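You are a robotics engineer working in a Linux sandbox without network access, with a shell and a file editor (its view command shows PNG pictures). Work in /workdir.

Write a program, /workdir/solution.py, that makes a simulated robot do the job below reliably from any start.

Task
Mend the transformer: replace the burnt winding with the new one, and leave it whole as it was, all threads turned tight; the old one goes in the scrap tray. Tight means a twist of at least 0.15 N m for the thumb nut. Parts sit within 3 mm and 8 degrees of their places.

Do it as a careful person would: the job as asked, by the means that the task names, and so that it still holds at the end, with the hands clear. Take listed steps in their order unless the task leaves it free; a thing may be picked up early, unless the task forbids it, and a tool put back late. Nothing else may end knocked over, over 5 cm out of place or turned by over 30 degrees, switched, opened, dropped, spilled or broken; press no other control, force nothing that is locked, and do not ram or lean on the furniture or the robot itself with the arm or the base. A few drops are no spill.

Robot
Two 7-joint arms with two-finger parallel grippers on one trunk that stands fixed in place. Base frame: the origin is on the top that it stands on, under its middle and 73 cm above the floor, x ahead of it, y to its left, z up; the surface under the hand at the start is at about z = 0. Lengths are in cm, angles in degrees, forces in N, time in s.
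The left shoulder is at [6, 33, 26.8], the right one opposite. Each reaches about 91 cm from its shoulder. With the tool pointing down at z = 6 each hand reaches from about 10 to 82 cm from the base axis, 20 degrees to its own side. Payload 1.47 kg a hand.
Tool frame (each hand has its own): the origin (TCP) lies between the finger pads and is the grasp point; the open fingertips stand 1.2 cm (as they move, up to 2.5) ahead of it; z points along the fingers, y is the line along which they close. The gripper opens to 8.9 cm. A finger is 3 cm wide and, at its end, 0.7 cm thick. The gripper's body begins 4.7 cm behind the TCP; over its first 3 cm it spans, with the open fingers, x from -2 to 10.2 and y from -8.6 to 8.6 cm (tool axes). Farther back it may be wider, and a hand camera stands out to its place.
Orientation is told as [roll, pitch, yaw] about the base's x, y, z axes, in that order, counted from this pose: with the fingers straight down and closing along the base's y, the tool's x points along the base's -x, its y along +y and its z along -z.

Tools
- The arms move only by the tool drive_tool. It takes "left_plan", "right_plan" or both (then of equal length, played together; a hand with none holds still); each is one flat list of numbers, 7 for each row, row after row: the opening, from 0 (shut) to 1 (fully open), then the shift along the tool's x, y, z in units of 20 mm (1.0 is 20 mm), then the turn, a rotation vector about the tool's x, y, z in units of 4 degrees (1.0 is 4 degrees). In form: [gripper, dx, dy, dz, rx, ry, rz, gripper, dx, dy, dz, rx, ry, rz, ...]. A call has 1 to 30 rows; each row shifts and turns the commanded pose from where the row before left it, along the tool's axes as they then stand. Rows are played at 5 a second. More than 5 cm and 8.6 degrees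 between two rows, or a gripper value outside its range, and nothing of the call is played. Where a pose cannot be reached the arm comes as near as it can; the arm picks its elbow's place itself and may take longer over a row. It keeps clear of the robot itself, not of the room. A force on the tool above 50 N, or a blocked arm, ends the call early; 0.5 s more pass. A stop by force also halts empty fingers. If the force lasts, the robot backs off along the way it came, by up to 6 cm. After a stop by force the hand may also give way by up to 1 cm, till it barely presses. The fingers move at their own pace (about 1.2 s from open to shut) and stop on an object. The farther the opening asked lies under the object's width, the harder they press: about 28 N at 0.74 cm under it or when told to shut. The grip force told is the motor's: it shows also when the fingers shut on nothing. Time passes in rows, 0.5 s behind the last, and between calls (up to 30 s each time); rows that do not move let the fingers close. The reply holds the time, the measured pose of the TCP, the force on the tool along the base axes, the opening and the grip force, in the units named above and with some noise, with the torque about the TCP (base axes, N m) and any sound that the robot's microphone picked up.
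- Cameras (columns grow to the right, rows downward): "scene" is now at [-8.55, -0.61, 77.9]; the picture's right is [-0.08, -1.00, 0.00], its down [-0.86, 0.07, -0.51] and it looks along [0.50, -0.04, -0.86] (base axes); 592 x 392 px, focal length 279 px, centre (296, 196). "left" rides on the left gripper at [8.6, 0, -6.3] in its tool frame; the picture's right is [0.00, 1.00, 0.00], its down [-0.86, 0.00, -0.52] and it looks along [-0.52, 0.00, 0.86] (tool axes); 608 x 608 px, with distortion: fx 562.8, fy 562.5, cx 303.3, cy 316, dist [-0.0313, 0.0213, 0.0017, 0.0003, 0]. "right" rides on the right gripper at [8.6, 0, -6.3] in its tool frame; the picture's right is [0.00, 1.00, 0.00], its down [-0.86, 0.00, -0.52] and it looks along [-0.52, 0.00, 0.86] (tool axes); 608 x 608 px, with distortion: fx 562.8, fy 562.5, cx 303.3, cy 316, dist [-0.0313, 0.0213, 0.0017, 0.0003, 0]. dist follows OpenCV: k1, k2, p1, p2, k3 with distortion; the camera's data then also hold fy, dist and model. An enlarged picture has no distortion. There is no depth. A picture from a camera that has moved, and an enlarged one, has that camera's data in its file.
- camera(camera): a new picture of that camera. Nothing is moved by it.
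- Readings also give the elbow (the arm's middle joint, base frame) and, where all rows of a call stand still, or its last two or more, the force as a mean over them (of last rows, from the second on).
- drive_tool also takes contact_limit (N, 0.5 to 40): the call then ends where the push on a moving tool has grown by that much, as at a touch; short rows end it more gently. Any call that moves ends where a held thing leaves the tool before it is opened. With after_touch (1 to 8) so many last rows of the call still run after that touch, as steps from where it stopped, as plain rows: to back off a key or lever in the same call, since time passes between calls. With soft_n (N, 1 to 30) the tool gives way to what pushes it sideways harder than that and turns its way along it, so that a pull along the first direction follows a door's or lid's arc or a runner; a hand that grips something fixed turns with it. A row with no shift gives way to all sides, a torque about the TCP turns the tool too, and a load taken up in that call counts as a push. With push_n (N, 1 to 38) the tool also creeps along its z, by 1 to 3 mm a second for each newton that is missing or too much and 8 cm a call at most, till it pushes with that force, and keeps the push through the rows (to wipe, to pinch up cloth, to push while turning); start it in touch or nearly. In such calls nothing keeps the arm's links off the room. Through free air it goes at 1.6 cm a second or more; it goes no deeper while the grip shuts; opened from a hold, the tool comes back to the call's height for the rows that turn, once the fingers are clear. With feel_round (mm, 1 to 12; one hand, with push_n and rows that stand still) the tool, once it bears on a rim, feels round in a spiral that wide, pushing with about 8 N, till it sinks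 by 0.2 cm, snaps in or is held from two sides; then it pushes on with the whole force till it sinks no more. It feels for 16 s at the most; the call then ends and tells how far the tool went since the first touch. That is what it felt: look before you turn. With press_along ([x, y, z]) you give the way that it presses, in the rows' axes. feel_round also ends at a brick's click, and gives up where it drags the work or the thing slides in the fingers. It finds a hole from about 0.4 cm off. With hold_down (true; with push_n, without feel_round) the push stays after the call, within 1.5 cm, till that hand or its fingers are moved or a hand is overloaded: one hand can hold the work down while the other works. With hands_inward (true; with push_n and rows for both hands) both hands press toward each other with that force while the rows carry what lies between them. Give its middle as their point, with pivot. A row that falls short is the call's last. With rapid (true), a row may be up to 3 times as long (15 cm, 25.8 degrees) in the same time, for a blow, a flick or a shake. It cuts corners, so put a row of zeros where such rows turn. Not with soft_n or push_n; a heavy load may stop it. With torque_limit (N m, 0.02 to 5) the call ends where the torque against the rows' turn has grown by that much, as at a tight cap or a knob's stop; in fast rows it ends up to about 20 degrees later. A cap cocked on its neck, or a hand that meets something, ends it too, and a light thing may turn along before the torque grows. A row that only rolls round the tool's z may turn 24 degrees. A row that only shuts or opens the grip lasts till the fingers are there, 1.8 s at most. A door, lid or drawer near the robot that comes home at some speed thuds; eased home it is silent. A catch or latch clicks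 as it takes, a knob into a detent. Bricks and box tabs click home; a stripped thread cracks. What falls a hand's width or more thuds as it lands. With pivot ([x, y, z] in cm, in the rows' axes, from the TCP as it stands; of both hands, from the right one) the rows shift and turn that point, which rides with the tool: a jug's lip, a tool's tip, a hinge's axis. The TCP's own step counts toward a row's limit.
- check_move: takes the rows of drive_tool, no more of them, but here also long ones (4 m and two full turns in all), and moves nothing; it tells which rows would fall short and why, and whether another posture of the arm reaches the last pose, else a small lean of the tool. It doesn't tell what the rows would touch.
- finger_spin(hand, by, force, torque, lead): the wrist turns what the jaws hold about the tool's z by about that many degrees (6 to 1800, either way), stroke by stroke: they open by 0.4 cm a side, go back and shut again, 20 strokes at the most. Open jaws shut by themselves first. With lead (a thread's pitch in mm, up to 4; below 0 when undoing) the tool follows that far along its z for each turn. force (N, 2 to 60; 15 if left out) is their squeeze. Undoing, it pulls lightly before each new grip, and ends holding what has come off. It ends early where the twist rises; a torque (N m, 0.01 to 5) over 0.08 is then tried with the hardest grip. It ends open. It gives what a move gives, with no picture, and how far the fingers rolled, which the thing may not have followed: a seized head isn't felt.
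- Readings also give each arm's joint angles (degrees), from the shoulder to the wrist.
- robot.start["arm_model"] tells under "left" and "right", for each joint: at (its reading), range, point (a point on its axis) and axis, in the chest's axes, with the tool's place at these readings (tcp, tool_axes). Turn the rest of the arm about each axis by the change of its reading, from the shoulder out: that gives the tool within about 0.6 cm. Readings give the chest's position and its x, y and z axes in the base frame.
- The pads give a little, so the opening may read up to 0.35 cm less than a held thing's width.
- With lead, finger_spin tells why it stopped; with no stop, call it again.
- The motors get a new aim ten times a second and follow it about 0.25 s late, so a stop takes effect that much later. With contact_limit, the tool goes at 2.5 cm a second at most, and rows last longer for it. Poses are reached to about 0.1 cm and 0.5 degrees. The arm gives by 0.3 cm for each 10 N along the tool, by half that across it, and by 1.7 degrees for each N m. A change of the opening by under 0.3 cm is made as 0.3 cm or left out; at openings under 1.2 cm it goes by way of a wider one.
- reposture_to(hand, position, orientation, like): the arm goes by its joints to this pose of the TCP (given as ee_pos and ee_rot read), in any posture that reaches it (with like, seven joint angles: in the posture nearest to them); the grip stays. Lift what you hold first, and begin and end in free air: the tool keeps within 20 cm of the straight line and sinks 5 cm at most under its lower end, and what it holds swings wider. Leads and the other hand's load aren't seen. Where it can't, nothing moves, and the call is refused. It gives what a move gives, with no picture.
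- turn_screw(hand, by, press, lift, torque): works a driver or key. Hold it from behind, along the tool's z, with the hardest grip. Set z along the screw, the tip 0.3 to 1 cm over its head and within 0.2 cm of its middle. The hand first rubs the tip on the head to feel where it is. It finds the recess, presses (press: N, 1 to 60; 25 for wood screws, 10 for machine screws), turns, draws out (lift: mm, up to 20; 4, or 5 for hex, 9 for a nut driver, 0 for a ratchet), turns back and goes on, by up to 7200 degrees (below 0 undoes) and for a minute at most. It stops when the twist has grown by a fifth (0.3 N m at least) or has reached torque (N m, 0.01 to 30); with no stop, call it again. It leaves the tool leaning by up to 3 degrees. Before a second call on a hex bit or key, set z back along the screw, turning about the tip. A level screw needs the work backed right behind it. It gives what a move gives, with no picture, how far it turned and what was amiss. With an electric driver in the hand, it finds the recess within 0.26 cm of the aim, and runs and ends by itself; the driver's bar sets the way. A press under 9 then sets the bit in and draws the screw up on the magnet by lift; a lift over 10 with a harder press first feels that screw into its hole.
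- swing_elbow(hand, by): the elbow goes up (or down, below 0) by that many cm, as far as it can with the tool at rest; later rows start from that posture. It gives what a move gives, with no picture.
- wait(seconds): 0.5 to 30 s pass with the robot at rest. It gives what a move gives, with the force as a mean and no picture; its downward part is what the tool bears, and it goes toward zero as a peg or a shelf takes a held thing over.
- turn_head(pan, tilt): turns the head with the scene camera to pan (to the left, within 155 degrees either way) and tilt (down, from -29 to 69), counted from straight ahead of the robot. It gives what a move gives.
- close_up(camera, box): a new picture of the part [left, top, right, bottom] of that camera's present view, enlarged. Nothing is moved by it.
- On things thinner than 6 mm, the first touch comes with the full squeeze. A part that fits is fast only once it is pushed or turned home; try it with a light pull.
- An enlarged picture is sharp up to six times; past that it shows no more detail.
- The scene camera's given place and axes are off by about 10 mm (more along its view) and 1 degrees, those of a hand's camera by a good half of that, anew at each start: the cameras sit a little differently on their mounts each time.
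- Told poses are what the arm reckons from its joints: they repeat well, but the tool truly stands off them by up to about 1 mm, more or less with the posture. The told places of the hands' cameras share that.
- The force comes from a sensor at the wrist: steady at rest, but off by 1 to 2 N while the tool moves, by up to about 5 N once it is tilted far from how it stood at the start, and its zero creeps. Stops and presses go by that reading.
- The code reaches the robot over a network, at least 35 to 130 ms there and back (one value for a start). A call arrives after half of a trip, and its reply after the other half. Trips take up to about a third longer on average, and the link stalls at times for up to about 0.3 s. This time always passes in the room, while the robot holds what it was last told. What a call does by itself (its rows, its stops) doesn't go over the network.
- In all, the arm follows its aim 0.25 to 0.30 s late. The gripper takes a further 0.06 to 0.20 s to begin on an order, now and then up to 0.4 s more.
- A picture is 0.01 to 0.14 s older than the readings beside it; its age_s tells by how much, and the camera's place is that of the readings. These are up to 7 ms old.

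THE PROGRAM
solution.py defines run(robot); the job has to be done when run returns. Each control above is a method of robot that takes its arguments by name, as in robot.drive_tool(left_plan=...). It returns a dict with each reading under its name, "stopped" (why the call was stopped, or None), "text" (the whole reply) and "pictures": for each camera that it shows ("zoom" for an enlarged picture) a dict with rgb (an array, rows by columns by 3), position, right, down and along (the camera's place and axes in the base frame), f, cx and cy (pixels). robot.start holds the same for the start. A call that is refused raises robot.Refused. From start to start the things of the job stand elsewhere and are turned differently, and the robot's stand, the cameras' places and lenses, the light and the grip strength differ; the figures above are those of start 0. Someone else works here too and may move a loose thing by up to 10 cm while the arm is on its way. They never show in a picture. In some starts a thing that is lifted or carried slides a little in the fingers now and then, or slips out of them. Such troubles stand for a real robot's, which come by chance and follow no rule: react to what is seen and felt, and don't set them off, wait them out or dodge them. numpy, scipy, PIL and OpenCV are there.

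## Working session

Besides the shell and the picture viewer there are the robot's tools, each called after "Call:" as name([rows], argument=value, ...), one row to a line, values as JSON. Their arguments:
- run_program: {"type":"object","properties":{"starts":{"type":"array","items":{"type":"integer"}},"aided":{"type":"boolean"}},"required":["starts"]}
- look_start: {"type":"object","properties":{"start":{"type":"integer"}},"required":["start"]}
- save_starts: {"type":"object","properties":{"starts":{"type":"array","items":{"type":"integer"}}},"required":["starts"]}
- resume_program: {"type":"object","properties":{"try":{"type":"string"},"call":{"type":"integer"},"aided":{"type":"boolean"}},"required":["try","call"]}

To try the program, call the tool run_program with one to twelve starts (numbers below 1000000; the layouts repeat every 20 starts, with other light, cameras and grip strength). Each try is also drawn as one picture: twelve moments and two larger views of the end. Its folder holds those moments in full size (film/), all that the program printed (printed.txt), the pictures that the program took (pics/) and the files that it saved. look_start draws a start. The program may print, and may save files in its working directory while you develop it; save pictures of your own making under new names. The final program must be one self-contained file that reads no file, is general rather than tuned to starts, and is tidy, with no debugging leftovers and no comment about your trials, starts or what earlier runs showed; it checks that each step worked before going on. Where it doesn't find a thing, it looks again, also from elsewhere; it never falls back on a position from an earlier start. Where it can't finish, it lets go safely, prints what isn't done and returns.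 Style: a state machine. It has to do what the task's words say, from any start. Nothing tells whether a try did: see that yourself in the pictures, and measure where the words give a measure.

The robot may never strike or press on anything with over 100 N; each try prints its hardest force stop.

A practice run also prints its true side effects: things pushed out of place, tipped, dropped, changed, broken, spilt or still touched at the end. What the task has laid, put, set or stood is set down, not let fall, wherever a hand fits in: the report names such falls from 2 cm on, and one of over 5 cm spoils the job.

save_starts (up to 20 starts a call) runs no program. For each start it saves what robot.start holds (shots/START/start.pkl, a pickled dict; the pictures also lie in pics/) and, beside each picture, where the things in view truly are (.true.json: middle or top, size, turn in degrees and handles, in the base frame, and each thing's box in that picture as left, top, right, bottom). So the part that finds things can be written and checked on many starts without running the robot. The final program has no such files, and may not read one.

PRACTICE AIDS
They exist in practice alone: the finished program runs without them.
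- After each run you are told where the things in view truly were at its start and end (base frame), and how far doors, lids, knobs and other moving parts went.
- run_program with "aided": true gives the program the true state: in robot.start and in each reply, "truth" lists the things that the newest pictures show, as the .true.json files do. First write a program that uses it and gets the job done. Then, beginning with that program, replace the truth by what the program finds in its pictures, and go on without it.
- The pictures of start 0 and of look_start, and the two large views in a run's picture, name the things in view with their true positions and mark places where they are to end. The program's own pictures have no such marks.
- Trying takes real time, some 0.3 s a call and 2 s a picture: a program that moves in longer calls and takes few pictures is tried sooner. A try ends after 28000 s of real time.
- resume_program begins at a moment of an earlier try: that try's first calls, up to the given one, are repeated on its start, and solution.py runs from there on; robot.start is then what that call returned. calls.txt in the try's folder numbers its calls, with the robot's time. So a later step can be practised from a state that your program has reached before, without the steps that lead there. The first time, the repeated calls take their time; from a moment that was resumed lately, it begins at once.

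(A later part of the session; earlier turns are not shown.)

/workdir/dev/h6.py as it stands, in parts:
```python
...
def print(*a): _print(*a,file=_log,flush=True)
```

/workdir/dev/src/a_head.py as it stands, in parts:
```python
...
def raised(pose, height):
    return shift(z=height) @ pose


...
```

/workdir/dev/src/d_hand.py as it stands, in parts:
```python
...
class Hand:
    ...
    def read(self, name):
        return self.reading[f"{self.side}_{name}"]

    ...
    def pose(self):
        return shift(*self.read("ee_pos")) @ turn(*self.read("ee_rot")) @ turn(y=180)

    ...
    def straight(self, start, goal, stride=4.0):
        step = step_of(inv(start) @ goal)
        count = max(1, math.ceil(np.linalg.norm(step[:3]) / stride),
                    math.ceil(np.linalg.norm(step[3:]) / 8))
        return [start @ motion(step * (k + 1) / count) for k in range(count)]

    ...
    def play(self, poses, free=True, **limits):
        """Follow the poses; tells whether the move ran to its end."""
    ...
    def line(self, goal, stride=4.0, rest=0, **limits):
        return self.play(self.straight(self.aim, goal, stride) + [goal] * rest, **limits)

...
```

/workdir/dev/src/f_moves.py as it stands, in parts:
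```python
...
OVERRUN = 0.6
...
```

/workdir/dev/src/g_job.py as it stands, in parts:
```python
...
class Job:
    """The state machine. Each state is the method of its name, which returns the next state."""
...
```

```bash
cd /workdir; grep -E "finger_spin|^[0-9]+ S|spin" runs/054_start218/log.txt | sed -E 's/ J=\[[^]]*\]//' | cut -c1-330; cat > solution.py <<'EOF'
def run(robot):
    r = robot.start
    print(r["right_ee_pos"], r["right_ee_rot"], r["right_wrist_force"], r["right_moment"], r["right_grip_width"], r.get("stopped"))
    print(r["text"][:900])
EOF
```

```text
79 finger_spin {hand: right, by: -45, force: 45, torque: 0.8, lead: -1.0} t=127.8 p=[25.89,19.09,12.43] r=[0.1,-0.2,-95.7] F=[-0.1,0.3,0.0] M=[-0.05,-0.02,0.01] w=3.84 g=0.0 fingers rolled: -45.0 | strokes: 1
182 finger_spin {hand: right, by: -45, force: 45, torque: 0.8, lead: -1.0} t=267.9 p=[25.84,7.11,12.46] r=[0.1,0.1,-101.5] F=[-0.3,0.6,-0.2] M=[-0.08,-0.04,0.01] w=3.89 g=0.1 fingers rolled: -45.0 | strokes: 1
470 finger_spin {hand: right, by: 60, force: 45, torque: 0.3, lead: 1.0} t=699.7 p=[25.84,6.99,12.92] r=[0.0,-0.1,-41.5] F=[-0.9,0.9,0.1] M=[-0.13,-0.12,0.01] w=3.84 g=0.0 fingers rolled: 60.0 | strokes: 1
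534 finger_spin {hand: right, by: 60, force: 45, torque: 0.3, lead: 1.0} t=820.7 p=[25.81,7.0,12.41] r=[0.1,0.0,-6.5] F=[-0.7,0.7,-0.1] M=[-0.1,-0.08,0.01] w=3.84 g=0.1 fingers rolled: 47.0 | strokes: 2 | stopped: the twist at the wrist rose to the torque asked for
543 finger_spin {hand: right, by: 60, force: 45, torque: 0.3, lead: 1.0} t=843.5 p=[25.81,7.0,12.37] r=[0.0,-0.1,-4.5] F=[-0.9,0.9,0.1] M=[-0.12,-0.1,0.01] w=3.96 g=0.2 fingers rolled: 20.0 | strokes: 2 | stopped: the twist at the wrist rose to the torque asked for
634 finger_spin {hand: right, by: 60, force: 45, torque: 0.3, lead: 1.0} t=957.9 p=[25.78,19.03,12.68] r=[0.2,0.2,-36.0] F=[-1.0,1.2,0.0] M=[-0.18,-0.11,0.03] w=3.84 g=0.0 fingers rolled: 60.0 | strokes: 1
668 finger_spin {hand: right, by: 60, force: 45, torque: 0.3, lead: 1.0} t=1024.0 p=[25.77,19.03,12.36] r=[-0.1,0.0,13.4] F=[-1.0,1.3,0.4] M=[-0.19,-0.11,0.01] w=3.92 g=0.1 fingers rolled: 31.0 | strokes: 2 | stopped: the twist at the wrist rose to the torque asked for
677 finger_spin {hand: right, by: 60, force: 45, torque: 0.3, lead: 1.0} t=1045.0 p=[25.73,19.03,12.38] r=[0.0,0.0,9.3] F=[-1.1,1.2,0.1] M=[-0.17,-0.12,0.01] w=3.84 g=0.1 fingers rolled: 1.0 | strokes: 2 | stopped: the twist at the wrist rose to the torque asked for
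```

Call:
resume_program(try="053_start218", call=532, aided=true)

```text
start 218: the program ran to its end; ended at 816 s after 0 calls; force stops 1, the hardest at 50 N; side effects: none; picture: runs/055_start218/film.png
truly, at the start (base frame, cm): copper coil middle [25.8, 15.2, 5.1], turned -90.0 degrees; new winding middle [29.6, -4.3, 1.7], turned 67.0 degrees; red insulating collar middle [25.8, 10.8, 6.3], turned -90.0 degrees; upper ferrite core middle [25.8, 13.0, 6.8], turned -90.0 degrees; clamp bar middle [25.8, 13.0, 9.1], turned -90.0 degrees; thumb nut middle [25.8, 19.0, 10.3], turned -90.0 degrees; thumb nut middle [25.8, 7.0, 10.3], turned -90.0 degrees; burnt winding middle [25.8, 10.8, 5.1], turned -90.0 degrees; leaflet middle [45.4, 12.4, 13.3], turned -92.0 degrees; scrap tray middle [29.0, -20.7, 1.3], turned -81.0 degrees; transformer frame middle [25.8, 13.0, 5.3], turned -90.0 degrees
truly, at the end (base frame, cm): copper coil middle [25.8, 15.2, 5.1], turned -90.0 degrees; new winding middle [25.8, 10.8, 5.1], turned 9.0 degrees; red insulating collar middle [25.8, 10.8, 6.3], turned -93.0 degrees; upper ferrite core middle [25.7, 13.0, 6.8], turned -90.0 degrees; clamp bar middle [25.8, 13.0, 9.1], turned -90.0 degrees; thumb nut middle [12.9, 13.0, 0.7], turned -173.0 degrees; thumb nut middle [25.8, 7.0, 10.3], turned -86.0 degrees; burnt winding middle [29.0, -20.7, 2.1], turned -51.0 degrees; transformer frame middle [25.8, 13.0, 5.3], turned -90.0 degrees; leaflet middle [45.4, 12.4, 13.3], turned -92.0 degrees; scrap tray middle [29.0, -20.7, 1.3], turned -81.0 degrees
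[25.85, 6.97, 12.37] [0.1, 0.1, -41.5] [-0.8, 0.5, 0.1] [-0.07, -0.1, 0.01] 3.84 None
clock: 815.6
left_ee_pos: [20.1, 78.01, 38.0]
left_ee_rot: [0.0, 0.2, -109.9]
left_wrist_force: [-0.6, 0.2, -0.3]
left_mean force: [-0.71, 0.07, -0.42]
left_moment: [-0.04, -0.08, -0.01]
left_grip_width: 8.88
left_grip_force: 0.1
left_joint angles: [-140.1, -1.5, 66.5, 92.7, 1.4, 87.7, -3.6]
left_elbow: [8.1, 37.5, 56.09]
right_ee_pos: [25.85, 6.97, 12.37]
right_ee_rot: [0.1, 0.1, -41.5]
right_wrist_force: [-0.8, 0.5, 0.1]
right_mean force: [-0.88, 0.53, 0.17]
right_moment: [-0.07, -0.1, 0.01]
right_grip_width: 3.84
right_grip_force: 0.1
right_joint angles: [28.9, 4.8, 34.9, 130.9, -3.7, 45.2, -72.2]
right_elbow: [10.41, -27.1, 55.61]
chest position: [-0.01, 0.0, 26.78]
chest axes: [[1.0, 0.0, 0.0], [0.0, 1.0, 0.0], [0.0, 0.0, 1.0]]
stops so far: 1, the hardest at 50 N
fingers rolled: 60.0
strokes: 1
```

Call:
resume_program(try="053_start218", call=523, aided=true)

```text
start 218: the program ran to its end; ended at 800 s after 0 calls; force stops 1, the hardest at 50 N; side effects: none; picture: runs/056_start218/film.png
truly, at the start (base frame, cm): copper coil middle [25.8, 15.2, 5.1], turned -90.0 degrees; new winding middle [29.6, -4.3, 1.7], turned 67.0 degrees; red insulating collar middle [25.8, 10.8, 6.3], turned -90.0 degrees; upper ferrite core middle [25.8, 13.0, 6.8], turned -90.0 degrees; clamp bar middle [25.8, 13.0, 9.1], turned -90.0 degrees; thumb nut middle [25.8, 19.0, 10.3], turned -90.0 degrees; thumb nut middle [25.8, 7.0, 10.3], turned -90.0 degrees; burnt winding middle [25.8, 10.8, 5.1], turned -90.0 degrees; leaflet middle [45.4, 12.4, 13.3], turned -92.0 degrees; scrap tray middle [29.0, -20.7, 1.3], turned -81.0 degrees; transformer frame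 middle [25.8, 13.0, 5.3], turned -90.0 degrees
truly, at the end (base frame, cm): copper coil middle [25.8, 15.2, 5.1], turned -90.0 degrees; new winding middle [25.8, 10.8, 5.1], turned 9.0 degrees; red insulating collar middle [25.8, 10.8, 6.3], turned -93.0 degrees; upper ferrite core middle [25.7, 13.0, 6.8], turned -90.0 degrees; clamp bar middle [25.8, 13.0, 9.1], turned -90.0 degrees; thumb nut middle [12.9, 13.0, 0.7], turned -173.0 degrees; thumb nut middle [25.8, 7.0, 10.3], turned -84.0 degrees; burnt winding middle [29.0, -20.7, 2.1], turned -51.0 degrees; transformer frame middle [25.8, 13.0, 5.3], turned -90.0 degrees; leaflet middle [45.4, 12.4, 13.3], turned -92.0 degrees; scrap tray middle [29.0, -20.7, 1.3], turned -81.0 degrees
[25.83, 7.0, 12.41] [0.0, -0.1, -10.7] [-0.7, 1.0, 0.0] [-0.16, -0.08, 0.02] 3.96 the twist at the wrist rose to the torque asked for
clock: 799.8
left_ee_pos: [20.09, 78.01, 38.0]
left_ee_rot: [0.0, 0.2, -109.9]
left_wrist_force: [-0.7, 0.1, -0.3]
left_mean force: [-0.71, 0.05, -0.43]
left_moment: [-0.03, -0.1, -0.01]
left_grip_width: 8.88
left_grip_force: 0.1
left_joint angles: [-140.2, -1.5, 66.5, 92.7, 1.4, 87.7, -3.6]
left_elbow: [8.1, 37.5, 56.09]
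right_ee_pos: [25.83, 7.0, 12.41]
right_ee_rot: [0.0, -0.1, -10.7]
right_wrist_force: [-0.7, 1.0, 0.0]
right_mean force: [-0.6, 0.98, 0.02]
right_moment: [-0.16, -0.08, 0.02]
right_grip_width: 3.96
right_grip_force: 0.1
right_joint angles: [27.4, 4.9, 36.5, 130.8, -4.2, 45.3, -102.5]
right_elbow: [10.51, -27.1, 55.61]
chest position: [-0.01, 0.0, 26.78]
chest axes: [[1.0, 0.0, 0.0], [0.0, 1.0, 0.0], [0.0, 0.0, 1.0]]
stops so far: 1, the hardest at 50 N
fingers rolled: 20.0
strokes: 2
stopped: the twist at the wrist rose to the torque asked for
```

```bash
cd /workdir; awk 'NR>1 && $4!="check_move" && ($1<=75 || $1>=260 && $1<=416) {printf "%s:%s%.1f ", $1, substr($4,1,1), $2-p} {p=$2}' runs/053_start218/calls.txt | fold -w 200; cat > solution.py <<'EOF'
def run(robot):
    r = robot.start
    print(r["right_ee_pos"], r["right_ee_rot"], r["right_wrist_force"], r["right_moment"], r["right_grip_width"], r.get("stopped"))
    print([l for l in r["text"].splitlines() if not l.startswith(("left", "right", "chest"))])
EOF
```

```text
2:d1.0 3:d1.2 4:d1.8 5:r4.0 6:r2.6 7:r2.6 9:d1.8 10:c0.0 12:d3.4 13:c0.1 15:d4.8 16:c0.1 18:d3.4 19:c0.1 21:d6.6 22:c0.0 24:d2.2 25:c0.1 27:d3.6 28:c0.1 30:d4.0 31:c0.1 33:d3.6 34:c0.1 36:d4.0 37:c0.1
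 39:d4.5 40:c0.0 42:d4.8 43:c0.1 45:d4.4 46:c0.1 48:d2.6 49:c0.1 51:d4.4 52:c0.1 54:d4.9 55:c0.0 57:d4.5 58:c0.0 75:d6.7 260:d3.2 261:d1.2 262:d1.4 264:d2.7 265:c0.1 266:d1.5 267:d2.0 268:d1.4 269:d2.
0 270:d1.2 272:d3.3 273:c0.0 274:d1.2 275:d3.4 276:d1.2 277:d1.4 279:d3.3 280:c0.0 281:d1.5 282:d3.6 283:d1.4 284:d1.8 285:d1.6 287:d5.1 288:c0.0 289:d1.2 290:d3.3 291:d1.4 292:d1.2 294:d5.3 295:c0.0 
296:d1.5 297:d3.2 298:d1.9 299:d1.4 300:d1.6 302:d6.4 303:c0.1 304:d1.2 305:d3.2 306:d1.2 307:d1.4 309:d5.6 310:c0.1 311:d1.4 312:d4.4 313:d2.0 314:d1.8 315:d2.0 317:d4.0 318:c0.1 319:d1.3 320:d3.4 32
1:d1.2 322:d1.4 324:d4.2 325:c0.1 326:d1.2 327:d2.6 328:d2.0 329:d1.6 331:d4.1 332:c0.1 333:d1.4 334:d3.2 335:c0.0 336:d1.4 337:d2.4 338:d1.2 339:d1.8 340:c0.1 342:d6.8 343:d0.7 344:c0.1 345:d1.2 346:
d2.6 347:d2.0 348:d1.6 350:d6.2 351:c0.1 352:d1.4 353:d2.5 354:c0.1 355:d1.4 356:d2.2 357:d1.2 358:d1.6 359:c0.0 361:d5.5 362:c0.0 363:d1.3 364:d2.6 365:d1.4 366:d1.6 368:d4.8 369:c0.1 370:d1.4 371:d2
.6 372:c0.1 373:d1.4 374:d2.6 375:d1.6 376:d1.6 377:c0.0 379:d3.3 380:c0.1 381:d1.2 382:d2.6 383:d1.2 384:d1.6 386:d3.5 387:c0.0 388:d1.5 389:d3.1 390:d1.3 391:d1.4 392:c0.0 394:d2.9 395:c0.1 396:d1.2
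 397:d2.6 398:d1.4 399:d1.6 416:d6.2 
```

Call:
resume_program(try="053_start218", call=424, aided=true)

```text
start 218: the program ran to its end; ended at 644 s after 0 calls; force stops 1, the hardest at 50 N; side effects: none; picture: runs/057_start218/film.png
truly, at the start (base frame, cm): copper coil middle [25.8, 15.2, 5.1], turned -90.0 degrees; new winding middle [29.6, -4.3, 1.7], turned 67.0 degrees; red insulating collar middle [25.8, 10.8, 6.3], turned -90.0 degrees; upper ferrite core middle [25.8, 13.0, 6.8], turned -90.0 degrees; clamp bar middle [25.8, 13.0, 9.1], turned -90.0 degrees; thumb nut middle [25.8, 19.0, 10.3], turned -90.0 degrees; thumb nut middle [25.8, 7.0, 10.3], turned -90.0 degrees; burnt winding middle [25.8, 10.8, 5.1], turned -90.0 degrees; leaflet middle [45.4, 12.4, 13.3], turned -92.0 degrees; scrap tray middle [29.0, -20.7, 1.3], turned -81.0 degrees; transformer frame middle [25.8, 13.0, 5.3], turned -90.0 degrees
truly, at the end (base frame, cm): copper coil middle [25.8, 15.2, 5.1], turned -90.0 degrees; new winding middle [25.8, 10.8, 5.1], turned 9.0 degrees; red insulating collar middle [25.8, 10.8, 6.3], turned -93.0 degrees; upper ferrite core middle [25.7, 13.0, 6.8], turned -90.0 degrees; clamp bar middle [25.8, 13.0, 9.1], turned -90.0 degrees; thumb nut middle [12.9, 13.0, 0.7], turned -173.0 degrees; thumb nut middle [25.8, 7.0, 10.9], turned 140.0 degrees; transformer frame middle [25.8, 13.0, 5.3], turned -90.0 degrees; leaflet middle [45.4, 12.4, 13.3], turned -92.0 degrees; scrap tray middle [29.0, -20.7, 1.3], turned -81.0 degrees
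[25.98, 6.99, 14.41] [0.5, 0.2, -146.3] [-1.1, 0.7, 0.0] [-0.1, -0.15, 0.01] 3.84 None
['clock: 644.1', 'stops so far: 1, the hardest at 50 N']
```

Call:
resume_program(try="053_start218", call=322, aided=true)

```text
start 218: the program ran to its end; ended at 500 s after 0 calls; force stops 1, the hardest at 50 N; side effects: none; picture: runs/058_start218/film.png
truly, at the start (base frame, cm): copper coil middle [25.8, 15.2, 5.1], turned -90.0 degrees; new winding middle [29.6, -4.3, 1.7], turned 67.0 degrees; red insulating collar middle [25.8, 10.8, 6.3], turned -90.0 degrees; upper ferrite core middle [25.8, 13.0, 6.8], turned -90.0 degrees; clamp bar middle [25.8, 13.0, 9.1], turned -90.0 degrees; thumb nut middle [25.8, 19.0, 10.3], turned -90.0 degrees; thumb nut middle [25.8, 7.0, 10.3], turned -90.0 degrees; burnt winding middle [25.8, 10.8, 5.1], turned -90.0 degrees; leaflet middle [45.4, 12.4, 13.3], turned -92.0 degrees; scrap tray middle [29.0, -20.7, 1.3], turned -81.0 degrees; transformer frame middle [25.8, 13.0, 5.3], turned -90.0 degrees
truly, at the end (base frame, cm): copper coil middle [25.8, 15.2, 5.1], turned -90.0 degrees; new winding middle [29.6, -4.3, 1.7], turned 67.0 degrees; upper ferrite core middle [12.9, 19.1, 1.8], turned 0.0 degrees; clamp bar middle [16.9, -6.9, 0.5], turned -90.0 degrees; thumb nut middle [12.9, 13.0, 0.7], turned -173.0 degrees; thumb nut middle [12.9, 5.0, 0.7], turned 179.0 degrees; burnt winding middle [29.0, -20.7, 2.1], turned -51.0 degrees; scrap top [29.0, -20.7, 0.4], turned -81.0 degrees; scrap tray middle [29.0, -20.7, 1.3], turned -81.0 degrees; white top cap middle [25.8, -35.0, 0.9], turned 90.0 degrees; transformer frame middle [25.8, 13.0, 5.3], turned -90.0 degrees; leaflet middle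 [45.4, 12.4, 13.3], turned -92.0 degrees
[29.06, -20.67, 6.6] [-0.6, 0.3, -81.5] [-0.9, 0.8, -0.4] [-0.1, -0.11, 0.02] 6.48 None
['clock: 499.5', 'stops so far: 1, the hardest at 50 N']
```

Call:
resume_program(try="053_start218", call=75, aided=true)

```text
start 218: the program ran to its end; ended at 121 s after 0 calls; force stops 0; side effects: none; picture: runs/059_start218/film.png
truly, at the start (base frame, cm): copper coil middle [25.8, 15.2, 5.1], turned -90.0 degrees; new winding middle [29.6, -4.3, 1.7], turned 67.0 degrees; red insulating collar middle [25.8, 10.8, 6.3], turned -90.0 degrees; upper ferrite core middle [25.8, 13.0, 6.8], turned -90.0 degrees; clamp bar middle [25.8, 13.0, 9.1], turned -90.0 degrees; thumb nut middle [25.8, 19.0, 10.3], turned -90.0 degrees; thumb nut middle [25.8, 7.0, 10.3], turned -90.0 degrees; burnt winding middle [25.8, 10.8, 5.1], turned -90.0 degrees; leaflet middle [45.4, 12.4, 13.3], turned -92.0 degrees; scrap tray middle [29.0, -20.7, 1.3], turned -81.0 degrees; transformer frame middle [25.8, 13.0, 5.3], turned -90.0 degrees
truly, at the end (base frame, cm): copper coil middle [25.8, 15.2, 5.1], turned -90.0 degrees; new winding middle [29.6, -4.3, 1.7], turned 67.0 degrees; red insulating collar middle [25.8, 10.8, 6.3], turned -90.0 degrees; upper ferrite core middle [25.8, 13.0, 6.8], turned -90.0 degrees; clamp bar middle [25.8, 13.0, 9.1], turned -90.0 degrees; thumb nut middle [25.8, 19.0, 10.3], turned -90.0 degrees; thumb nut middle [25.8, 7.0, 10.3], turned -90.0 degrees; burnt winding middle [25.8, 10.8, 5.1], turned -90.0 degrees; transformer frame middle [25.8, 13.0, 5.3], turned -90.0 degrees; leaflet middle [45.4, 12.4, 13.3], turned -92.0 degrees; scrap tray middle [29.0, -20.7, 1.3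], turned -81.0 degrees
[25.8, 19.07, 14.8] [0.1, -0.1, -141.0] [-0.4, 0.6, -0.3] [-0.09, -0.06, 0.02] 3.89 None
['clock: 120.6']
```

Call:
resume_program(try="053_start218", call=187, aided=true)

```text
start 218: the program ran to its end; ended at 277 s after 0 calls; force stops 0; side effects: none; picture: runs/060_start218/film.png
truly, at the start (base frame, cm): copper coil middle [25.8, 15.2, 5.1], turned -90.0 degrees; new winding middle [29.6, -4.3, 1.7], turned 67.0 degrees; red insulating collar middle [25.8, 10.8, 6.3], turned -90.0 degrees; upper ferrite core middle [25.8, 13.0, 6.8], turned -90.0 degrees; clamp bar middle [25.8, 13.0, 9.1], turned -90.0 degrees; thumb nut middle [25.8, 19.0, 10.3], turned -90.0 degrees; thumb nut middle [25.8, 7.0, 10.3], turned -90.0 degrees; burnt winding middle [25.8, 10.8, 5.1], turned -90.0 degrees; leaflet middle [45.4, 12.4, 13.3], turned -92.0 degrees; scrap tray middle [29.0, -20.7, 1.3], turned -81.0 degrees; transformer frame middle [25.8, 13.0, 5.3], turned -90.0 degrees
truly, at the end (base frame, cm): copper coil middle [25.8, 15.2, 5.1], turned -90.0 degrees; new winding middle [29.6, -4.3, 1.7], turned 67.0 degrees; red insulating collar middle [25.8, 10.8, 6.3], turned -90.0 degrees; upper ferrite core middle [25.8, 13.0, 6.8], turned -90.0 degrees; clamp bar middle [25.8, 13.0, 9.1], turned -90.0 degrees; thumb nut middle [12.9, 13.0, 0.7], turned -173.0 degrees; thumb nut middle [25.8, 7.0, 10.4], turned 121.0 degrees; burnt winding middle [25.8, 10.8, 5.1], turned -90.0 degrees; transformer frame middle [25.8, 13.0, 5.3], turned -90.0 degrees; leaflet middle [45.4, 12.4, 13.3], turned -92.0 degrees; scrap tray middle [29.0, -20.7, 1.3], turned -81.0 degrees
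[25.78, 7.0, 12.51] [-0.1, -0.1, 19.2] [-0.5, 0.4, 0.0] [-0.06, -0.07, 0.01] 3.84 None
['clock: 277.0']
```

Call:
resume_program(try="053_start218", call=268, aided=true)

```text
start 218: the program ran to its end; ended at 401 s after 0 calls; force stops 0; side effects: lt bar is still touched; picture: runs/061_start218/film.png
truly, at the start (base frame, cm): copper coil middle [25.8, 15.2, 5.1], turned -90.0 degrees; new winding middle [29.6, -4.3, 1.7], turned 67.0 degrees; red insulating collar middle [25.8, 10.8, 6.3], turned -90.0 degrees; upper ferrite core middle [25.8, 13.0, 6.8], turned -90.0 degrees; clamp bar middle [25.8, 13.0, 9.1], turned -90.0 degrees; thumb nut middle [25.8, 19.0, 10.3], turned -90.0 degrees; thumb nut middle [25.8, 7.0, 10.3], turned -90.0 degrees; burnt winding middle [25.8, 10.8, 5.1], turned -90.0 degrees; leaflet middle [45.4, 12.4, 13.3], turned -92.0 degrees; scrap tray middle [29.0, -20.7, 1.3], turned -81.0 degrees; transformer frame middle [25.8, 13.0, 5.3], turned -90.0 degrees
truly, at the end (base frame, cm): copper coil middle [25.8, 15.2, 5.1], turned -90.0 degrees; new winding middle [29.6, -4.3, 1.7], turned 67.0 degrees; red insulating collar middle [25.8, 10.8, 6.3], turned -90.0 degrees; upper ferrite core middle [25.8, 13.0, 6.8], turned -90.0 degrees; clamp bar middle [25.9, 13.0, 9.1], turned -90.0 degrees; thumb nut middle [12.9, 13.0, 0.7], turned -173.0 degrees; thumb nut middle [12.9, 5.0, 0.7], turned 179.0 degrees; burnt winding middle [25.8, 10.8, 5.1], turned -90.0 degrees; transformer frame middle [25.8, 13.0, 5.3], turned -90.0 degrees; leaflet middle [45.4, 12.4, 13.3], turned -92.0 degrees; scrap tray middle [29.0, -20.7, 1.3], turned -81.0 degrees
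[25.88, 12.99, 11.14] [0.1, -0.3, -89.8] [-0.6, 0.3, 0.0] [-0.04, -0.08, 0.01] 1.99 None
['clock: 401.5']
```

Call:
resume_program(try="053_start218", call=290, aided=true)

```text
start 218: the program ran to its end; ended at 439 s after 0 calls; force stops 1, the hardest at 50 N; side effects: lt core is still touched; picture: runs/062_start218/film.png
truly, at the start (base frame, cm): copper coil middle [25.8, 15.2, 5.1], turned -90.0 degrees; new winding middle [29.6, -4.3, 1.7], turned 67.0 degrees; red insulating collar middle [25.8, 10.8, 6.3], turned -90.0 degrees; upper ferrite core middle [25.8, 13.0, 6.8], turned -90.0 degrees; clamp bar middle [25.8, 13.0, 9.1], turned -90.0 degrees; thumb nut middle [25.8, 19.0, 10.3], turned -90.0 degrees; thumb nut middle [25.8, 7.0, 10.3], turned -90.0 degrees; burnt winding middle [25.8, 10.8, 5.1], turned -90.0 degrees; leaflet middle [45.4, 12.4, 13.3], turned -92.0 degrees; scrap tray middle [29.0, -20.7, 1.3], turned -81.0 degrees; transformer frame middle [25.8, 13.0, 5.3], turned -90.0 degrees
truly, at the end (base frame, cm): copper coil middle [25.8, 15.2, 5.1], turned -90.0 degrees; new winding middle [29.6, -4.3, 1.7], turned 67.0 degrees; red insulating collar middle [25.8, 10.8, 6.3], turned -90.0 degrees; upper ferrite core middle [12.9, 19.1, 1.8], turned 0.0 degrees; clamp bar middle [16.9, -6.9, 0.5], turned -90.0 degrees; thumb nut middle [12.9, 13.0, 0.7], turned -173.0 degrees; thumb nut middle [12.9, 5.0, 0.7], turned 179.0 degrees; burnt winding middle [25.8, 10.8, 5.1], turned -90.0 degrees; transformer frame middle [25.8, 13.0, 5.3], turned -90.0 degrees; leaflet middle [45.4, 12.4, 13.3], turned -92.0 degrees
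[13.06, 19.08, 4.71] [0.5, 0.8, 0.2] [-0.5, 0.4, 0.3] [-0.02, -0.15, 0.01] 1.8 stopped in row 14 (right hand): the force on the tool changed by as much as was asked; the commanded pose now lies on the row's line, as far along as the tool got
['clock: 438.7', 'stops so far: 1, the hardest at 50 N', "stopped in row 14 (right hand): the force on the tool changed by as much as was asked; the commanded pose now lies on the row's line, as far along as the tool got"]
```

```bash
cd /workdir; grep -n "def touch_down" -B2 -A32 dev/src/f_moves.py; grep -n "def release" -A22 dev/src/f_moves.py;  grep -n "def creep" -A14 dev/src/f_moves.py; grep -n "def approach" -A32 dev/src/f_moves.py; grep -n "def shut_on" -A16 dev/src/f_moves.py
```

```text
231-        self.move(self.hand.straight(self.hand.aim, goal, 0.5), contact_limit=limit)
232-
233:    def touch_down(self, goal, limit):
234-        """Lower the held part to goal, and on until it bears; tells how high above goal that was."""
235-        hand = self.hand
236-        poses = hand.straight(hand.aim, raised(goal, 0.8), 0.5) if hand.aim[2, 3] > goal[2, 3] + 1.3 else [hand.aim]
237-        hand.play(poses + hand.straight(poses[-1], raised(goal, -OVERRUN), 0.25), contact_limit=limit, free=False)
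238-        self.check_hold()
239-        return hand.pose[2, 3] - goal[2, 3]
240-
241-    def withdraw(self):
242-        """Away until the fingers and their load are clear of what is under them."""
243-        hand = self.hand
244-        if not self.held and slant(hand.aim) > 8 and hand.aim[2, 3] < 15:
245-            hand.line(self.drawn_off(hand.aim, 3.5), stride=1.5)
246-        corners = Body(self.outline(), hand.aim).corners()
247-        lowest = corners[:, 2].min()
248-        height = self.safe_height(np.vstack([corners[corners[:, 2] < lowest + 3], hand.aim[:3, 3]]))
249-        hand.rise(max(0.5, height - lowest), stride=1.5, rest=1)
250-        self.check_hold()
251-
252-    # looking
253-
254-    def look(self):
255-        picture = self.robot.camera(camera="right")["pictures"]["right"]
256-        view = View(picture, self.hand.pose, self.hand.width, self.scene.mount)
257-        if self.scene.calibrated:
258-            self.scene.carve(view)
259-        if self.held:
260-            self.held.pose = view.tool @ self.in_hand
261-        return view
262-
263-    def look_round(self, point):
264-        """Views of the point from high up on all sides, the side that takes the least turning first."""
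265-        hand = self.hand
348:    def release(self, place):
349-        part, self.held = self.held, None
350-        part.place, part.pose = place, self.hand.pose @ self.in_hand
351-        self.hand.grip(self.grasp.opening)
352-
353-
230:    def creep(self, goal, limit=6):
231-        self.move(self.hand.straight(self.hand.aim, goal, 0.5), contact_limit=limit)
232-
233-    def touch_down(self, goal, limit):
234-        """Lower the held part to goal, and on until it bears; tells how high above goal that was."""
235-        hand = self.hand
236-        poses = hand.straight(hand.aim, raised(goal, 0.8), 0.5) if hand.aim[2, 3] > goal[2, 3] + 1.3 else [hand.aim]
237-        hand.play(poses + hand.straight(poses[-1], raised(goal, -OVERRUN), 0.25), contact_limit=limit, free=False)
238-        self.check_hold()
239-        return hand.pose[2, 3] - goal[2, 3]
240-
241-    def withdraw(self):
242-        """Away until the fingers and their load are clear of what is under them."""
243-        hand = self.hand
244-        if not self.held and slant(hand.aim) > 8 and hand.aim[2, 3] < 15:
290:    def approach(self, part, options, sequel=lambda option: 0.0):
291-        """Bring the open fingers round the part by the best of the options."""
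292-        above = partial(self.drawn_off, height=max(2.0, self.safe_height(part.body.corners()) - part.body.lowest()))
293-        self.grasp = grasp = self.best_of(options, part, above, sequel)
294-        self.hand.opening = grasp.opening
295-        self.travel(above(grasp.pose))
296-        for _ in range(3):
297-            before = part.pose
298-            self.sight(part, self.look())
299-            swing = heading(part.pose @ inv(before)) if part.kind.period or lean(before) % 180 > 30 else 0.0
300-            middle = carry(before, part.kind.middle)
301-            grasp.pose = shift(*part.middle - middle) @ turned(grasp.pose, swing, middle)
302-            self.nudge(above(grasp.pose))
303-            if gap(part.pose, before) < 0.5:
304-                break
305-        self.failed_grasps.append(grasp.pose)
306-        self.creep(grasp.pose)
307-
308-    def shut_on(self, part):
309-        self.hand.grip(0.0)
310-        if abs(self.hand.width - self.grasp.width) > 0.45:
311-            raise Setback(f"the fingers did not get the {part.name}")
312-
313-    def take(self, part, in_hand):
314-        self.held, self.in_hand, part.place = part, in_hand, "hand"
315-        self.trusts_grip, self.failed_grasps = True, []
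316-
317-    def check_hold(self):
318-        """Feel whether the part is still between the fingers."""
319-        hand, part = self.hand, self.held
320-        if not part or (abs(hand.width - self.grasp.width) < 0.5 and hand.read("grip_force") > 8):
321-            return
322-        hand.pause(1.5)
308:    def shut_on(self, part):
309-        self.hand.grip(0.0)
310-        if abs(self.hand.width - self.grasp.width) > 0.45:
311-            raise Setback(f"the fingers did not get the {part.name}")
312-
313-    def take(self, part, in_hand):
314-        self.held, self.in_hand, part.place = part, in_hand, "hand"
315-        self.trusts_grip, self.failed_grasps = True, []
316-
317-    def check_hold(self):
318-        """Feel whether the part is still between the fingers."""
319-        hand, part = self.hand, self.held
320-        if not part or (abs(hand.width - self.grasp.width) < 0.5 and hand.read("grip_force") > 8):
321-            return
322-        hand.pause(1.5)
323-        if hand.width < 0.5:
324-            self.held, part.place, part.pose = None, "lost", hand.pose
```

Call:
resume_program(try="053_start218", call=282, aided=true)

```text
start 218: the program ran to its end; ended at 424 s after 0 calls; force stops 1, the hardest at 50 N; side effects: none; picture: runs/063_start218/film.png
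truly, at the start (base frame, cm): copper coil middle [25.8, 15.2, 5.1], turned -90.0 degrees; new winding middle [29.6, -4.3, 1.7], turned 67.0 degrees; red insulating collar middle [25.8, 10.8, 6.3], turned -90.0 degrees; upper ferrite core middle [25.8, 13.0, 6.8], turned -90.0 degrees; clamp bar middle [25.8, 13.0, 9.1], turned -90.0 degrees; thumb nut middle [25.8, 19.0, 10.3], turned -90.0 degrees; thumb nut middle [25.8, 7.0, 10.3], turned -90.0 degrees; burnt winding middle [25.8, 10.8, 5.1], turned -90.0 degrees; leaflet middle [45.4, 12.4, 13.3], turned -92.0 degrees; scrap tray middle [29.0, -20.7, 1.3], turned -81.0 degrees; transformer frame middle [25.8, 13.0, 5.3], turned -90.0 degrees
truly, at the end (base frame, cm): copper coil middle [25.8, 15.2, 5.1], turned -90.0 degrees; new winding middle [29.6, -4.3, 1.7], turned 67.0 degrees; red insulating collar middle [25.8, 10.8, 6.3], turned -90.0 degrees; upper ferrite core middle [25.8, 13.0, 6.8], turned -90.0 degrees; clamp bar middle [16.9, -6.9, 0.5], turned -90.0 degrees; thumb nut middle [12.9, 13.0, 0.7], turned -173.0 degrees; thumb nut middle [12.9, 5.0, 0.7], turned 179.0 degrees; burnt winding middle [25.8, 10.8, 5.1], turned -90.0 degrees; transformer frame middle [25.8, 13.0, 5.3], turned -90.0 degrees; leaflet middle [45.4, 12.4, 13.3], turned -92.0 degrees; scrap tray middle [29.0, -20.7, 1.3], turned -81.0 degrees
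[25.89, 12.95, 9.71] [-0.1, -0.2, -90.0] [-0.5, 0.5, 0.0] [-0.06, -0.06, 0.0] 3.0 None
['clock: 424.0', 'stops so far: 1, the hardest at 50 N']
```

Call:
resume_program(try="053_start218", call=275, aided=true)

```text
start 218: the program ran to its end; ended at 413 s after 0 calls; force stops 1, the hardest at 50 N; side effects: lt bar is still touched; picture: runs/064_start218/film.png
truly, at the start (base frame, cm): copper coil middle [25.8, 15.2, 5.1], turned -90.0 degrees; new winding middle [29.6, -4.3, 1.7], turned 67.0 degrees; red insulating collar middle [25.8, 10.8, 6.3], turned -90.0 degrees; upper ferrite core middle [25.8, 13.0, 6.8], turned -90.0 degrees; clamp bar middle [25.8, 13.0, 9.1], turned -90.0 degrees; thumb nut middle [25.8, 19.0, 10.3], turned -90.0 degrees; thumb nut middle [25.8, 7.0, 10.3], turned -90.0 degrees; burnt winding middle [25.8, 10.8, 5.1], turned -90.0 degrees; leaflet middle [45.4, 12.4, 13.3], turned -92.0 degrees; scrap tray middle [29.0, -20.7, 1.3], turned -81.0 degrees; transformer frame middle [25.8, 13.0, 5.3], turned -90.0 degrees
truly, at the end (base frame, cm): copper coil middle [25.8, 15.2, 5.1], turned -90.0 degrees; red insulating collar middle [25.8, 10.8, 6.3], turned -90.0 degrees; upper ferrite core middle [25.8, 13.0, 6.8], turned -90.0 degrees; clamp bar middle [16.9, -6.9, 0.5], turned -90.0 degrees; thumb nut middle [12.9, 13.0, 0.7], turned -173.0 degrees; thumb nut middle [12.9, 5.0, 0.7], turned 179.0 degrees; burnt winding middle [25.8, 10.8, 5.1], turned -90.0 degrees; transformer frame middle [25.8, 13.0, 5.3], turned -90.0 degrees; leaflet middle [45.4, 12.4, 13.3], turned -92.0 degrees
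[16.93, -6.89, 2.56] [0.0, -0.1, -89.9] [-0.4, 0.6, -0.4] [-0.05, -0.07, 0.01] 1.99 stopped in row 14 (right hand): the force on the tool passed its limit at 50 N (the readings are from after the stop); the commanded pose is now the measured one
['clock: 412.9', 'stops so far: 1, the hardest at 50 N', 'stopped in row 14 (right hand): the force on the tool passed its limit at 50 N (the readings are from after the stop); the commanded pose is now the measured one']
```

```bash
cd /workdir; cp dev/final_v2.py solution.py; ls runs/*/log.txt | wc -l; grep -H "passed its limit" runs/*/log.txt | sed -E 's/ J=\[[^]]*\]//; s/ M=\[[^]]*\]//' | cut -c1-260; grep -n "OVERRUN" dev/src/*.py; grep -n "contact_limit" dev/src/*.py
```

```text
138
runs/022_start27/log.txt:3 reposture_to {hand: left, position: [20.0, 78.0, 38.0], orientation: [0.0, -1.2722218725854067e-14, -109.99999999999997], like: [-147.71850162818336, 0.0, 75, 95.0, 0.0, 90.0, -2.718501628183276]} t=3.8 p=[50.57,24.84,39.67] r=[8.7,3
runs/025_start18/log.txt:217 D {right: 11} t=513.3 p=[13.24,13.82,9.21] r=[0.2,0.9,-89.4] F=[-0.3,0.0,1.5] w=3.04 g=0.2 stops so far: 1, the hardest at 50 N | stopped in row 11 (right hand): the force on the tool passed its limit at 50 N (the readings are from
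runs/025_start18/log.txt:224 D {right: 2} t=522.1 p=[13.06,13.65,9.21] r=[0.1,0.3,-88.8] F=[-1.1,-0.2,3.4] w=1.96 g=28.2 stops so far: 2, the hardest at 61 N | stopped in row 2 (right hand): the force on the tool passed its limit at 61 N (the readings are from
runs/027_start5/log.txt:282 D {right: 21} t=487.0 p=[66.58,-11.56,35.29] r=[2.2,15.6,172.3] F=[0.4,-1.2,-0.9] w=8.88 g=0.1 stops so far: 1, the hardest at 54 N | stopped in row 17 (right hand): the force on the tool passed its limit at 54 N (the readings are f
dev/src/f_moves.py:106:OVERRUN = 0.6
dev/src/f_moves.py:167:                and self.hand.reaches([*self.path(above), pose, raised(pose, -OVERRUN)]))
dev/src/f_moves.py:237:        hand.play(poses + hand.straight(poses[-1], raised(goal, -OVERRUN), 0.25), contact_limit=limit, free=False)
dev/src/f_moves.py:231:        self.move(self.hand.straight(self.hand.aim, goal, 0.5), contact_limit=limit)
dev/src/f_moves.py:237:        hand.play(poses + hand.straight(poses[-1], raised(goal, -OVERRUN), 0.25), contact_limit=limit, free=False)
dev/src/g_job.py:334:        free = hand.play(hand.straight(start, goal, 0.4), contact_limit=7)
dev/src/g_job.py:337:            hand.line(start, stride=0.5, contact_limit=6)
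dev/src/g_job.py:535:                hand.rise(-hand.aim[2, 3], stride=0.5, contact_limit=3)
```

```bash
cd /workdir; sed -n 1,230p dev/src/f_moves.py
```

```text
# ---------------------------------------------------------------- ways to take and to put down

FINGER_PLAY, NARROW_PLAY = 1.3, 0.7
TILTS = (0, -10, -20, -29, 15, 30, 45, 60)
STEEPEST_CANT = 42.0
QUARTER_TURN = 300      # the cost of a part that is put down a quarter turn off upright


@dataclass
class Option:
    """A pose for the tool, what speaks against it, and the width of the part between the fingers."""
    cost: float
    pose: np.ndarray
    width: float
    play: float = FINGER_PLAY
    then: "Option" = None       # a grasp that has to follow

    @property
    def steps(self):
        return [self.then, self] if self.then else [self]

    @property
    def opening(self):
        return self.width + self.play


def strain(tilt, cant):
    return 9 * math.sqrt(abs(tilt) + 1) + 1.5 * abs(cant)


def upright_grasp(part, yaw):
    pinch = part.kind.pinches[0]
    return tool_pose(carry(part.pose, pinch.middle), yaw) @ shift(z=pinch.depth - fingertip(pinch.width))


def plain_grasps(part):
    return [Option(0.0, upright_grasp(part, heading(part.pose) + spin), part.kind.width)
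            for spin in range(0, 360, part.kind.period or 15)]


def all_grasps(part):
    """The ways to pinch a part, however it lies."""
    for pinch, sign in product(part.kind.pinches, (1, -1)):
        yaw, cant = yaw_and_cant(sign * part.pose[:3, :3] @ pinch.across)
        depths = [pinch.depth, *(depth for depth in (0.35, 0.22, 0.1) if depth < pinch.depth)]
        for tilt in TILTS if abs(cant) < STEEPEST_CANT else ():
            centred = tool_pose(carry(part.pose, pinch.middle), yaw, tilt, cant)
            for aside, depth in product((0, -0.7, 0.7, -1.25, 1.25), depths):
                pose = centred @ shift(aside, 0, depth - fingertip(pinch.width))
                cost = strain(tilt, cant) + 8 * abs(pinch.middle[0]) + 20 * abs(aside) + 10 * (pinch.depth / depth)
                if min(headroom(pose, pinch.width), headroom(pose, pinch.width + FINGER_PLAY)) > 0:
                    yield from (Option(cost, pose, pinch.width), Option(cost + 15, pose, pinch.width, NARROW_PLAY))


def placements(kind, in_hand, width, urge):
    """(cost, the tool's pose, the part's roll) for putting it on the origin; a quarter turn off upright costs urge."""
    back = inv(in_hand)
    hanging = tool_pose((0, 0, 0), 0)
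    yield 10 * urge + 500, raised(hanging, -Body(kind.shape, hanging @ in_hand).lowest()), 0
    for roll, unsettled, pose in kind.landings:
        tool = pose @ back
        _, tilt, cant = tool_angles(tool)
        if min(TILTS) - 3 < tilt < max(TILTS) + 3 and abs(cant) < STEEPEST_CANT:
            fall = max(0.0, -headroom(tool, width))
            if fall < 0.3:
                yield urge * kind.off_upright(roll) / 90 + strain(tilt, cant) + 3 * unsettled + 200 * fall, tool, roll


def held_pose(part, tool):
    """The part's pose in the tool's frame; a round one has its x square to the fingers."""
    in_hand = inv(tool) @ part.pose
    return in_hand if part.kind.period else squared(in_hand, ACROSS if abs(in_hand[1, 2]) < 0.7 else ALONG)


def sits_squarely(kind, in_hand, width):
    """Whether a part that is held so can go onto the frame."""
    return (abs(width - kind.width) < 0.1 and abs(carry(in_hand, kind.middle)[0]) < 1.2
            and slant(in_hand) < (8 if kind is NUT else 22))


def work_left(part, grasp, urge):
    """The cost of putting the part down from that grasp, and of having to take it anew."""
    in_hand = held_pose(part, grasp.pose)
    cost = min(cost for cost, _, _ in placements(part.kind, in_hand, grasp.width, urge))
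    return cost if sits_squarely(part.kind, in_hand, grasp.width) else cost + urge / 3


@lru_cache(None)
def righting_grasps(kind, roll):
    """The few best ways to take up a part that lies on the origin, turned over by roll."""
    part, best = Thing("part", kind, "loose", pose=kind.resting(roll)), {}
    grasps = [replace(grasp, cost=grasp.cost + work_left(part, grasp, QUARTER_TURN))
              for grasp in all_grasps(part) if grasp.play == FINGER_PLAY]
    least = min(grasp.cost for grasp in grasps)
    for grasp in sorted(grasps, key=lambda grasp: grasp.cost):
        if grasp.cost < least + QUARTER_TURN / 3:
            best.setdefault(tuple(np.round(tool_angles(grasp.pose)[1:])), replace(grasp, cost=grasp.cost - least))
    return list(best.values())[:4]


# ---------------------------------------------------------------- moving among the things

AMPLE_ROOM = 2.0
LEAST_ROOM = 0.2
LOOSE_TOP = 3.6
OVERRUN = 0.6
IN_FINGERS = (0.5, 0.03, 0.2, 0.5, 5.0, 0.5)


def clearance(shape, pose, obstacles):
    body = Body(shape, pose)
    corners = body.corners()
    near = obstacles[((obstacles > corners.min(0) - AMPLE_ROOM) & (obstacles < corners.max(0) + AMPLE_ROOM)).all(1)]
    return float(body.distance(near).min(initial=AMPLE_ROOM))


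def room_at(option, obstacles):
    """The room beside the gripper; what lies under the fingertips is no hindrance."""
    floor = Body(finger_shape(option.width), option.pose).lowest() - 0.05
    shape = gripper_shape(option.opening) + WRIST * (slant(option.pose) > 35)
    return clearance(shape, option.pose, obstacles[obstacles[:, 2] > floor])


class Worker:
    """The working hand with its camera: it looks, finds its way and knows what it holds."""

    def __init__(self, robot, scene):
        self.robot, self.scene, self.hand = robot, scene, Hand(robot, "right", robot.start)
        self.held = self.in_hand = self.grasp = None
        self.trusts_grip = True
        self.tare = 0.0         # the upward force as last read in free air
        self.failed_grasps = []

    # finding a way

    @property
    def sag(self):
        """How much lower than thought the held part may hang."""
        return 1.0 if self.trusts_grip else 1.5 + self.held.kind.size.max() / 2

    def outline(self):
        """The gripper, with a box round what it holds."""
        if not self.held:
            return gripper_shape(self.hand.opening)
        corners = Body(self.held.shape, self.in_hand).corners()
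        low, high = corners.min(0), corners.max(0)
        box = Prism(oblong(*(high - low)[:2], *(high + low)[:2] / 2), low[2] - 5, high[2] + self.sag)
        return [*gripper_shape(self.grasp.width), box]

    def path(self, goal):
        """Up, across and down to goal, no higher than need be."""
        hand, shape, obstacles = self.hand, self.outline(), self.scene.obstacles(self.held)
        height = min(hand.aim[2, 3], goal[2, 3])
        while True:
            start, end = (raised(pose, max(0.0, height - pose[2, 3])) for pose in (hand.aim, goal))
            across = hand.route(start, end)
            if height >= HIGH or all(min(Body(shape, pose).lowest(), clearance(shape, pose, obstacles)) > 1.2
                                     for pose in across):
                return [*hand.straight(hand.aim, start), start, *across, end, *hand.straight(end, goal), goal]
            height = min(HIGH, height + 2)

    def can_go(self, above, pose, obstacles):
        """Whether the arm gets to the pose by way of the one above it."""
        shape = self.outline() if self.held else gripper_shape(self.hand.opening)
        heights = range(0, 24, 3) if slant(pose) > 8 else ()
        return (all(clearance(shape, raised(above, height), obstacles) > 0.3 for height in heights)
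                and self.hand.reaches([*self.path(above), pose, raised(pose, -OVERRUN)]))

    def hardship(self, option, obstacles):
        """The cost of a pose that is cramped, awkward for the arm or like one that has failed."""
        hand, pose = self.hand, option.pose
        wrist = hand.wrist_at(pose)
        if abs(wrist) > WRIST_RANGE or (room := room_at(option, obstacles)) < LEAST_ROOM:
            return math.inf
        flange = backed(pose, HAND_LENGTH)
        radius = hand.radius(flange[:3, 3])
        cramped = max(0.0, NEAREST_REACH - radius, (radius - FARTHEST_REACH) / 4)
        swing = abs(wrist - hand.wrist_at(hand.aim)) + abs(wrist) * (1 + slant(pose) / 3)
        failures = sum(2 * alike(pose, failed, 2.0, 20) + (gap(flange, backed(failed, HAND_LENGTH)) < 2.5)
                       for failed in self.failed_grasps)
        return 15 * (AMPLE_ROOM - room) + 60 * max(0.0, 0.6 - room) + 40 * cramped + swing / 60 + 40 * failures

    def best_of(self, options, part, above, sequel=lambda option: 0.0):
        """The cheapest option that has room and that the arm reaches; sequel gives the cost of what follows it."""
        obstacles, unreached = self.scene.obstacles(part), []

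        def in_reach(pose):
            if any(alike(pose, other, 3 + len(unreached) / 6, 9 + len(unreached) / 3) for other in unreached):
                return False
            if not (reached := self.can_go(above(pose), pose, obstacles)):
                unreached.append(pose)
            return reached

        queue = sorted((option.cost, number, False, option) for number, option in enumerate(options))
        while queue and queue[0][0] < math.inf and len(unreached) < 50:
            cost, number, judged, option = heapq.heappop(queue)
            if not judged:
                cost += sum(self.hardship(step, obstacles) for step in option.steps)
                heapq.heappush(queue, (cost + sequel(option) if cost < math.inf else cost, number, True, option))
            elif all(in_reach(step.pose) for step in option.steps):
                return option
        raise NoWay(f"no way to the place for the {part.name}")

    def drawn_off(self, pose, height):
        """The way out for open fingers: back along them at the frame, elsewhere as steeply up as they can."""
        steep = pose if self.scene.over_frame(pose[:3, 3], 1.0) else pose @ turn(y=-tool_angles(pose)[1])
        return shift(*steep[:3, 2] * max(-12.0, height / steep[2, 2])) @ pose

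    def safe_height(self, points):
        """The height at which fingers or a part are clear of all that is under these points."""
        scene = self.scene
        over_frame = scene.frame.pose is not None and scene.over_frame(points, -0.5).any()
        return 1.0 + (STUD_TOP + 0.4 if over_frame else LOOSE_TOP)

    # moving

    def move(self, poses, **limits):
        arrived = self.hand.play(poses, **limits)
        self.check_hold()
        if not arrived:
            raise Setback("the hand met something")

    def travel(self, goal):
        self.move(self.path(goal))

    def nudge(self, goal):
        self.move([*self.hand.straight(self.hand.aim, goal), goal])
        self.tare = self.hand.read("wrist_force")[2]

    def creep(self, goal, limit=6):
```

```bash
cd /workdir; cat dev/src/*.py > solution.py; cat >> solution.py <<'EOF'

def run(robot):
    job = Job(robot); hand = job.hand
    hand.opening = 0.0
    base = hand.aim.copy(); base[2, 3] = 2.55
    for stride in (0.15, 0.25):
        out = []
        for k in range(12):
            goal = raised(base, 0.02 * (k - 6))
            hand.line(raised(goal, 3.0), rest=1)
            poses = hand.straight(hand.aim, raised(goal, 0.8), 0.5)
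            hand.play(poses + hand.straight(poses[-1], raised(goal, -OVERRUN), stride), contact_limit=3, free=False)
            s = hand.reading["stopped"] or ""
            out.append((round(hand.pose[2, 3], 2), hand.read("wrist_force")[2], s[s.find("passed"):][:26] if "passed" in s else "ok" if s else "none"))
        print(stride, out)
EOF
```

```text
(no output)
```

Call:
resume_program(try="053_start218", call=275, aided=true)

```text
start 218: the program ran to its end; ended at 507 s after 48 calls; force stops 4, the hardest at 50 N; side effects: lt bar is still touched; picture: runs/065_start218/film.png
truly, at the start (base frame, cm): copper coil middle [25.8, 15.2, 5.1], turned -90.0 degrees; new winding middle [29.6, -4.3, 1.7], turned 67.0 degrees; red insulating collar middle [25.8, 10.8, 6.3], turned -90.0 degrees; upper ferrite core middle [25.8, 13.0, 6.8], turned -90.0 degrees; clamp bar middle [25.8, 13.0, 9.1], turned -90.0 degrees; thumb nut middle [25.8, 19.0, 10.3], turned -90.0 degrees; thumb nut middle [25.8, 7.0, 10.3], turned -90.0 degrees; burnt winding middle [25.8, 10.8, 5.1], turned -90.0 degrees; leaflet middle [45.4, 12.4, 13.3], turned -92.0 degrees; scrap tray middle [29.0, -20.7, 1.3], turned -81.0 degrees; transformer frame middle [25.8, 13.0, 5.3], turned -90.0 degrees
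truly, at the end (base frame, cm): copper coil middle [25.8, 15.2, 5.1], turned -90.0 degrees; red insulating collar middle [25.8, 10.8, 6.3], turned -90.0 degrees; upper ferrite core middle [25.8, 13.0, 6.8], turned -90.0 degrees; clamp bar middle [16.9, -6.9, 0.5], turned -90.0 degrees; thumb nut middle [12.9, 13.0, 0.7], turned -173.0 degrees; thumb nut middle [12.9, 5.0, 0.7], turned 179.0 degrees; burnt winding middle [25.8, 10.8, 5.1], turned -90.0 degrees; transformer frame middle [25.8, 13.0, 5.3], turned -90.0 degrees; leaflet middle [45.4, 12.4, 13.3], turned -92.0 degrees
0.15 [(np.float64(2.57), 1.2, 'ok'), (np.float64(2.56), 0.8, 'ok'), (np.float64(2.56), 0.6, 'ok'), (np.float64(2.55), 0.2, 'ok'), (np.float64(2.57), 0.3, 'ok'), (np.float64(2.56), 0.1, 'ok'), (np.float64(2.55), 1.4, 'ok'), (np.float64(2.55), -0.6, 'ok'), (np.float64(2.58), 0.1, 'ok'), (np.float64(2.56), 0.0, 'ok'), (np.float64(2.56), 1.0, 'ok'), (np.float64(2.57), -0.2, 'ok')]
0.25 [(np.float64(2.56), 0.6, 'ok'), (np.float64(2.55), -0.3, 'passed its limit at 50 N ('), (np.float64(2.56), 0.4, 'ok'), (np.float64(2.56), 0.7, 'ok'), (np.float64(2.56), -0.5, 'passed its limit at 50 N ('), (np.float64(2.56), 0.3, 'ok'), (np.float64(2.55), 0.2, 'ok'), (np.float64(2.55), 1.6, 'ok'), (np.float64(2.56), 0.9, 'ok'), (np.float64(2.55), 1.0, 'ok'), (np.float64(2.54), 0.8, 'passed its limit at 50 N ('), (np.float64(2.54), 0.7, 'ok')]
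```

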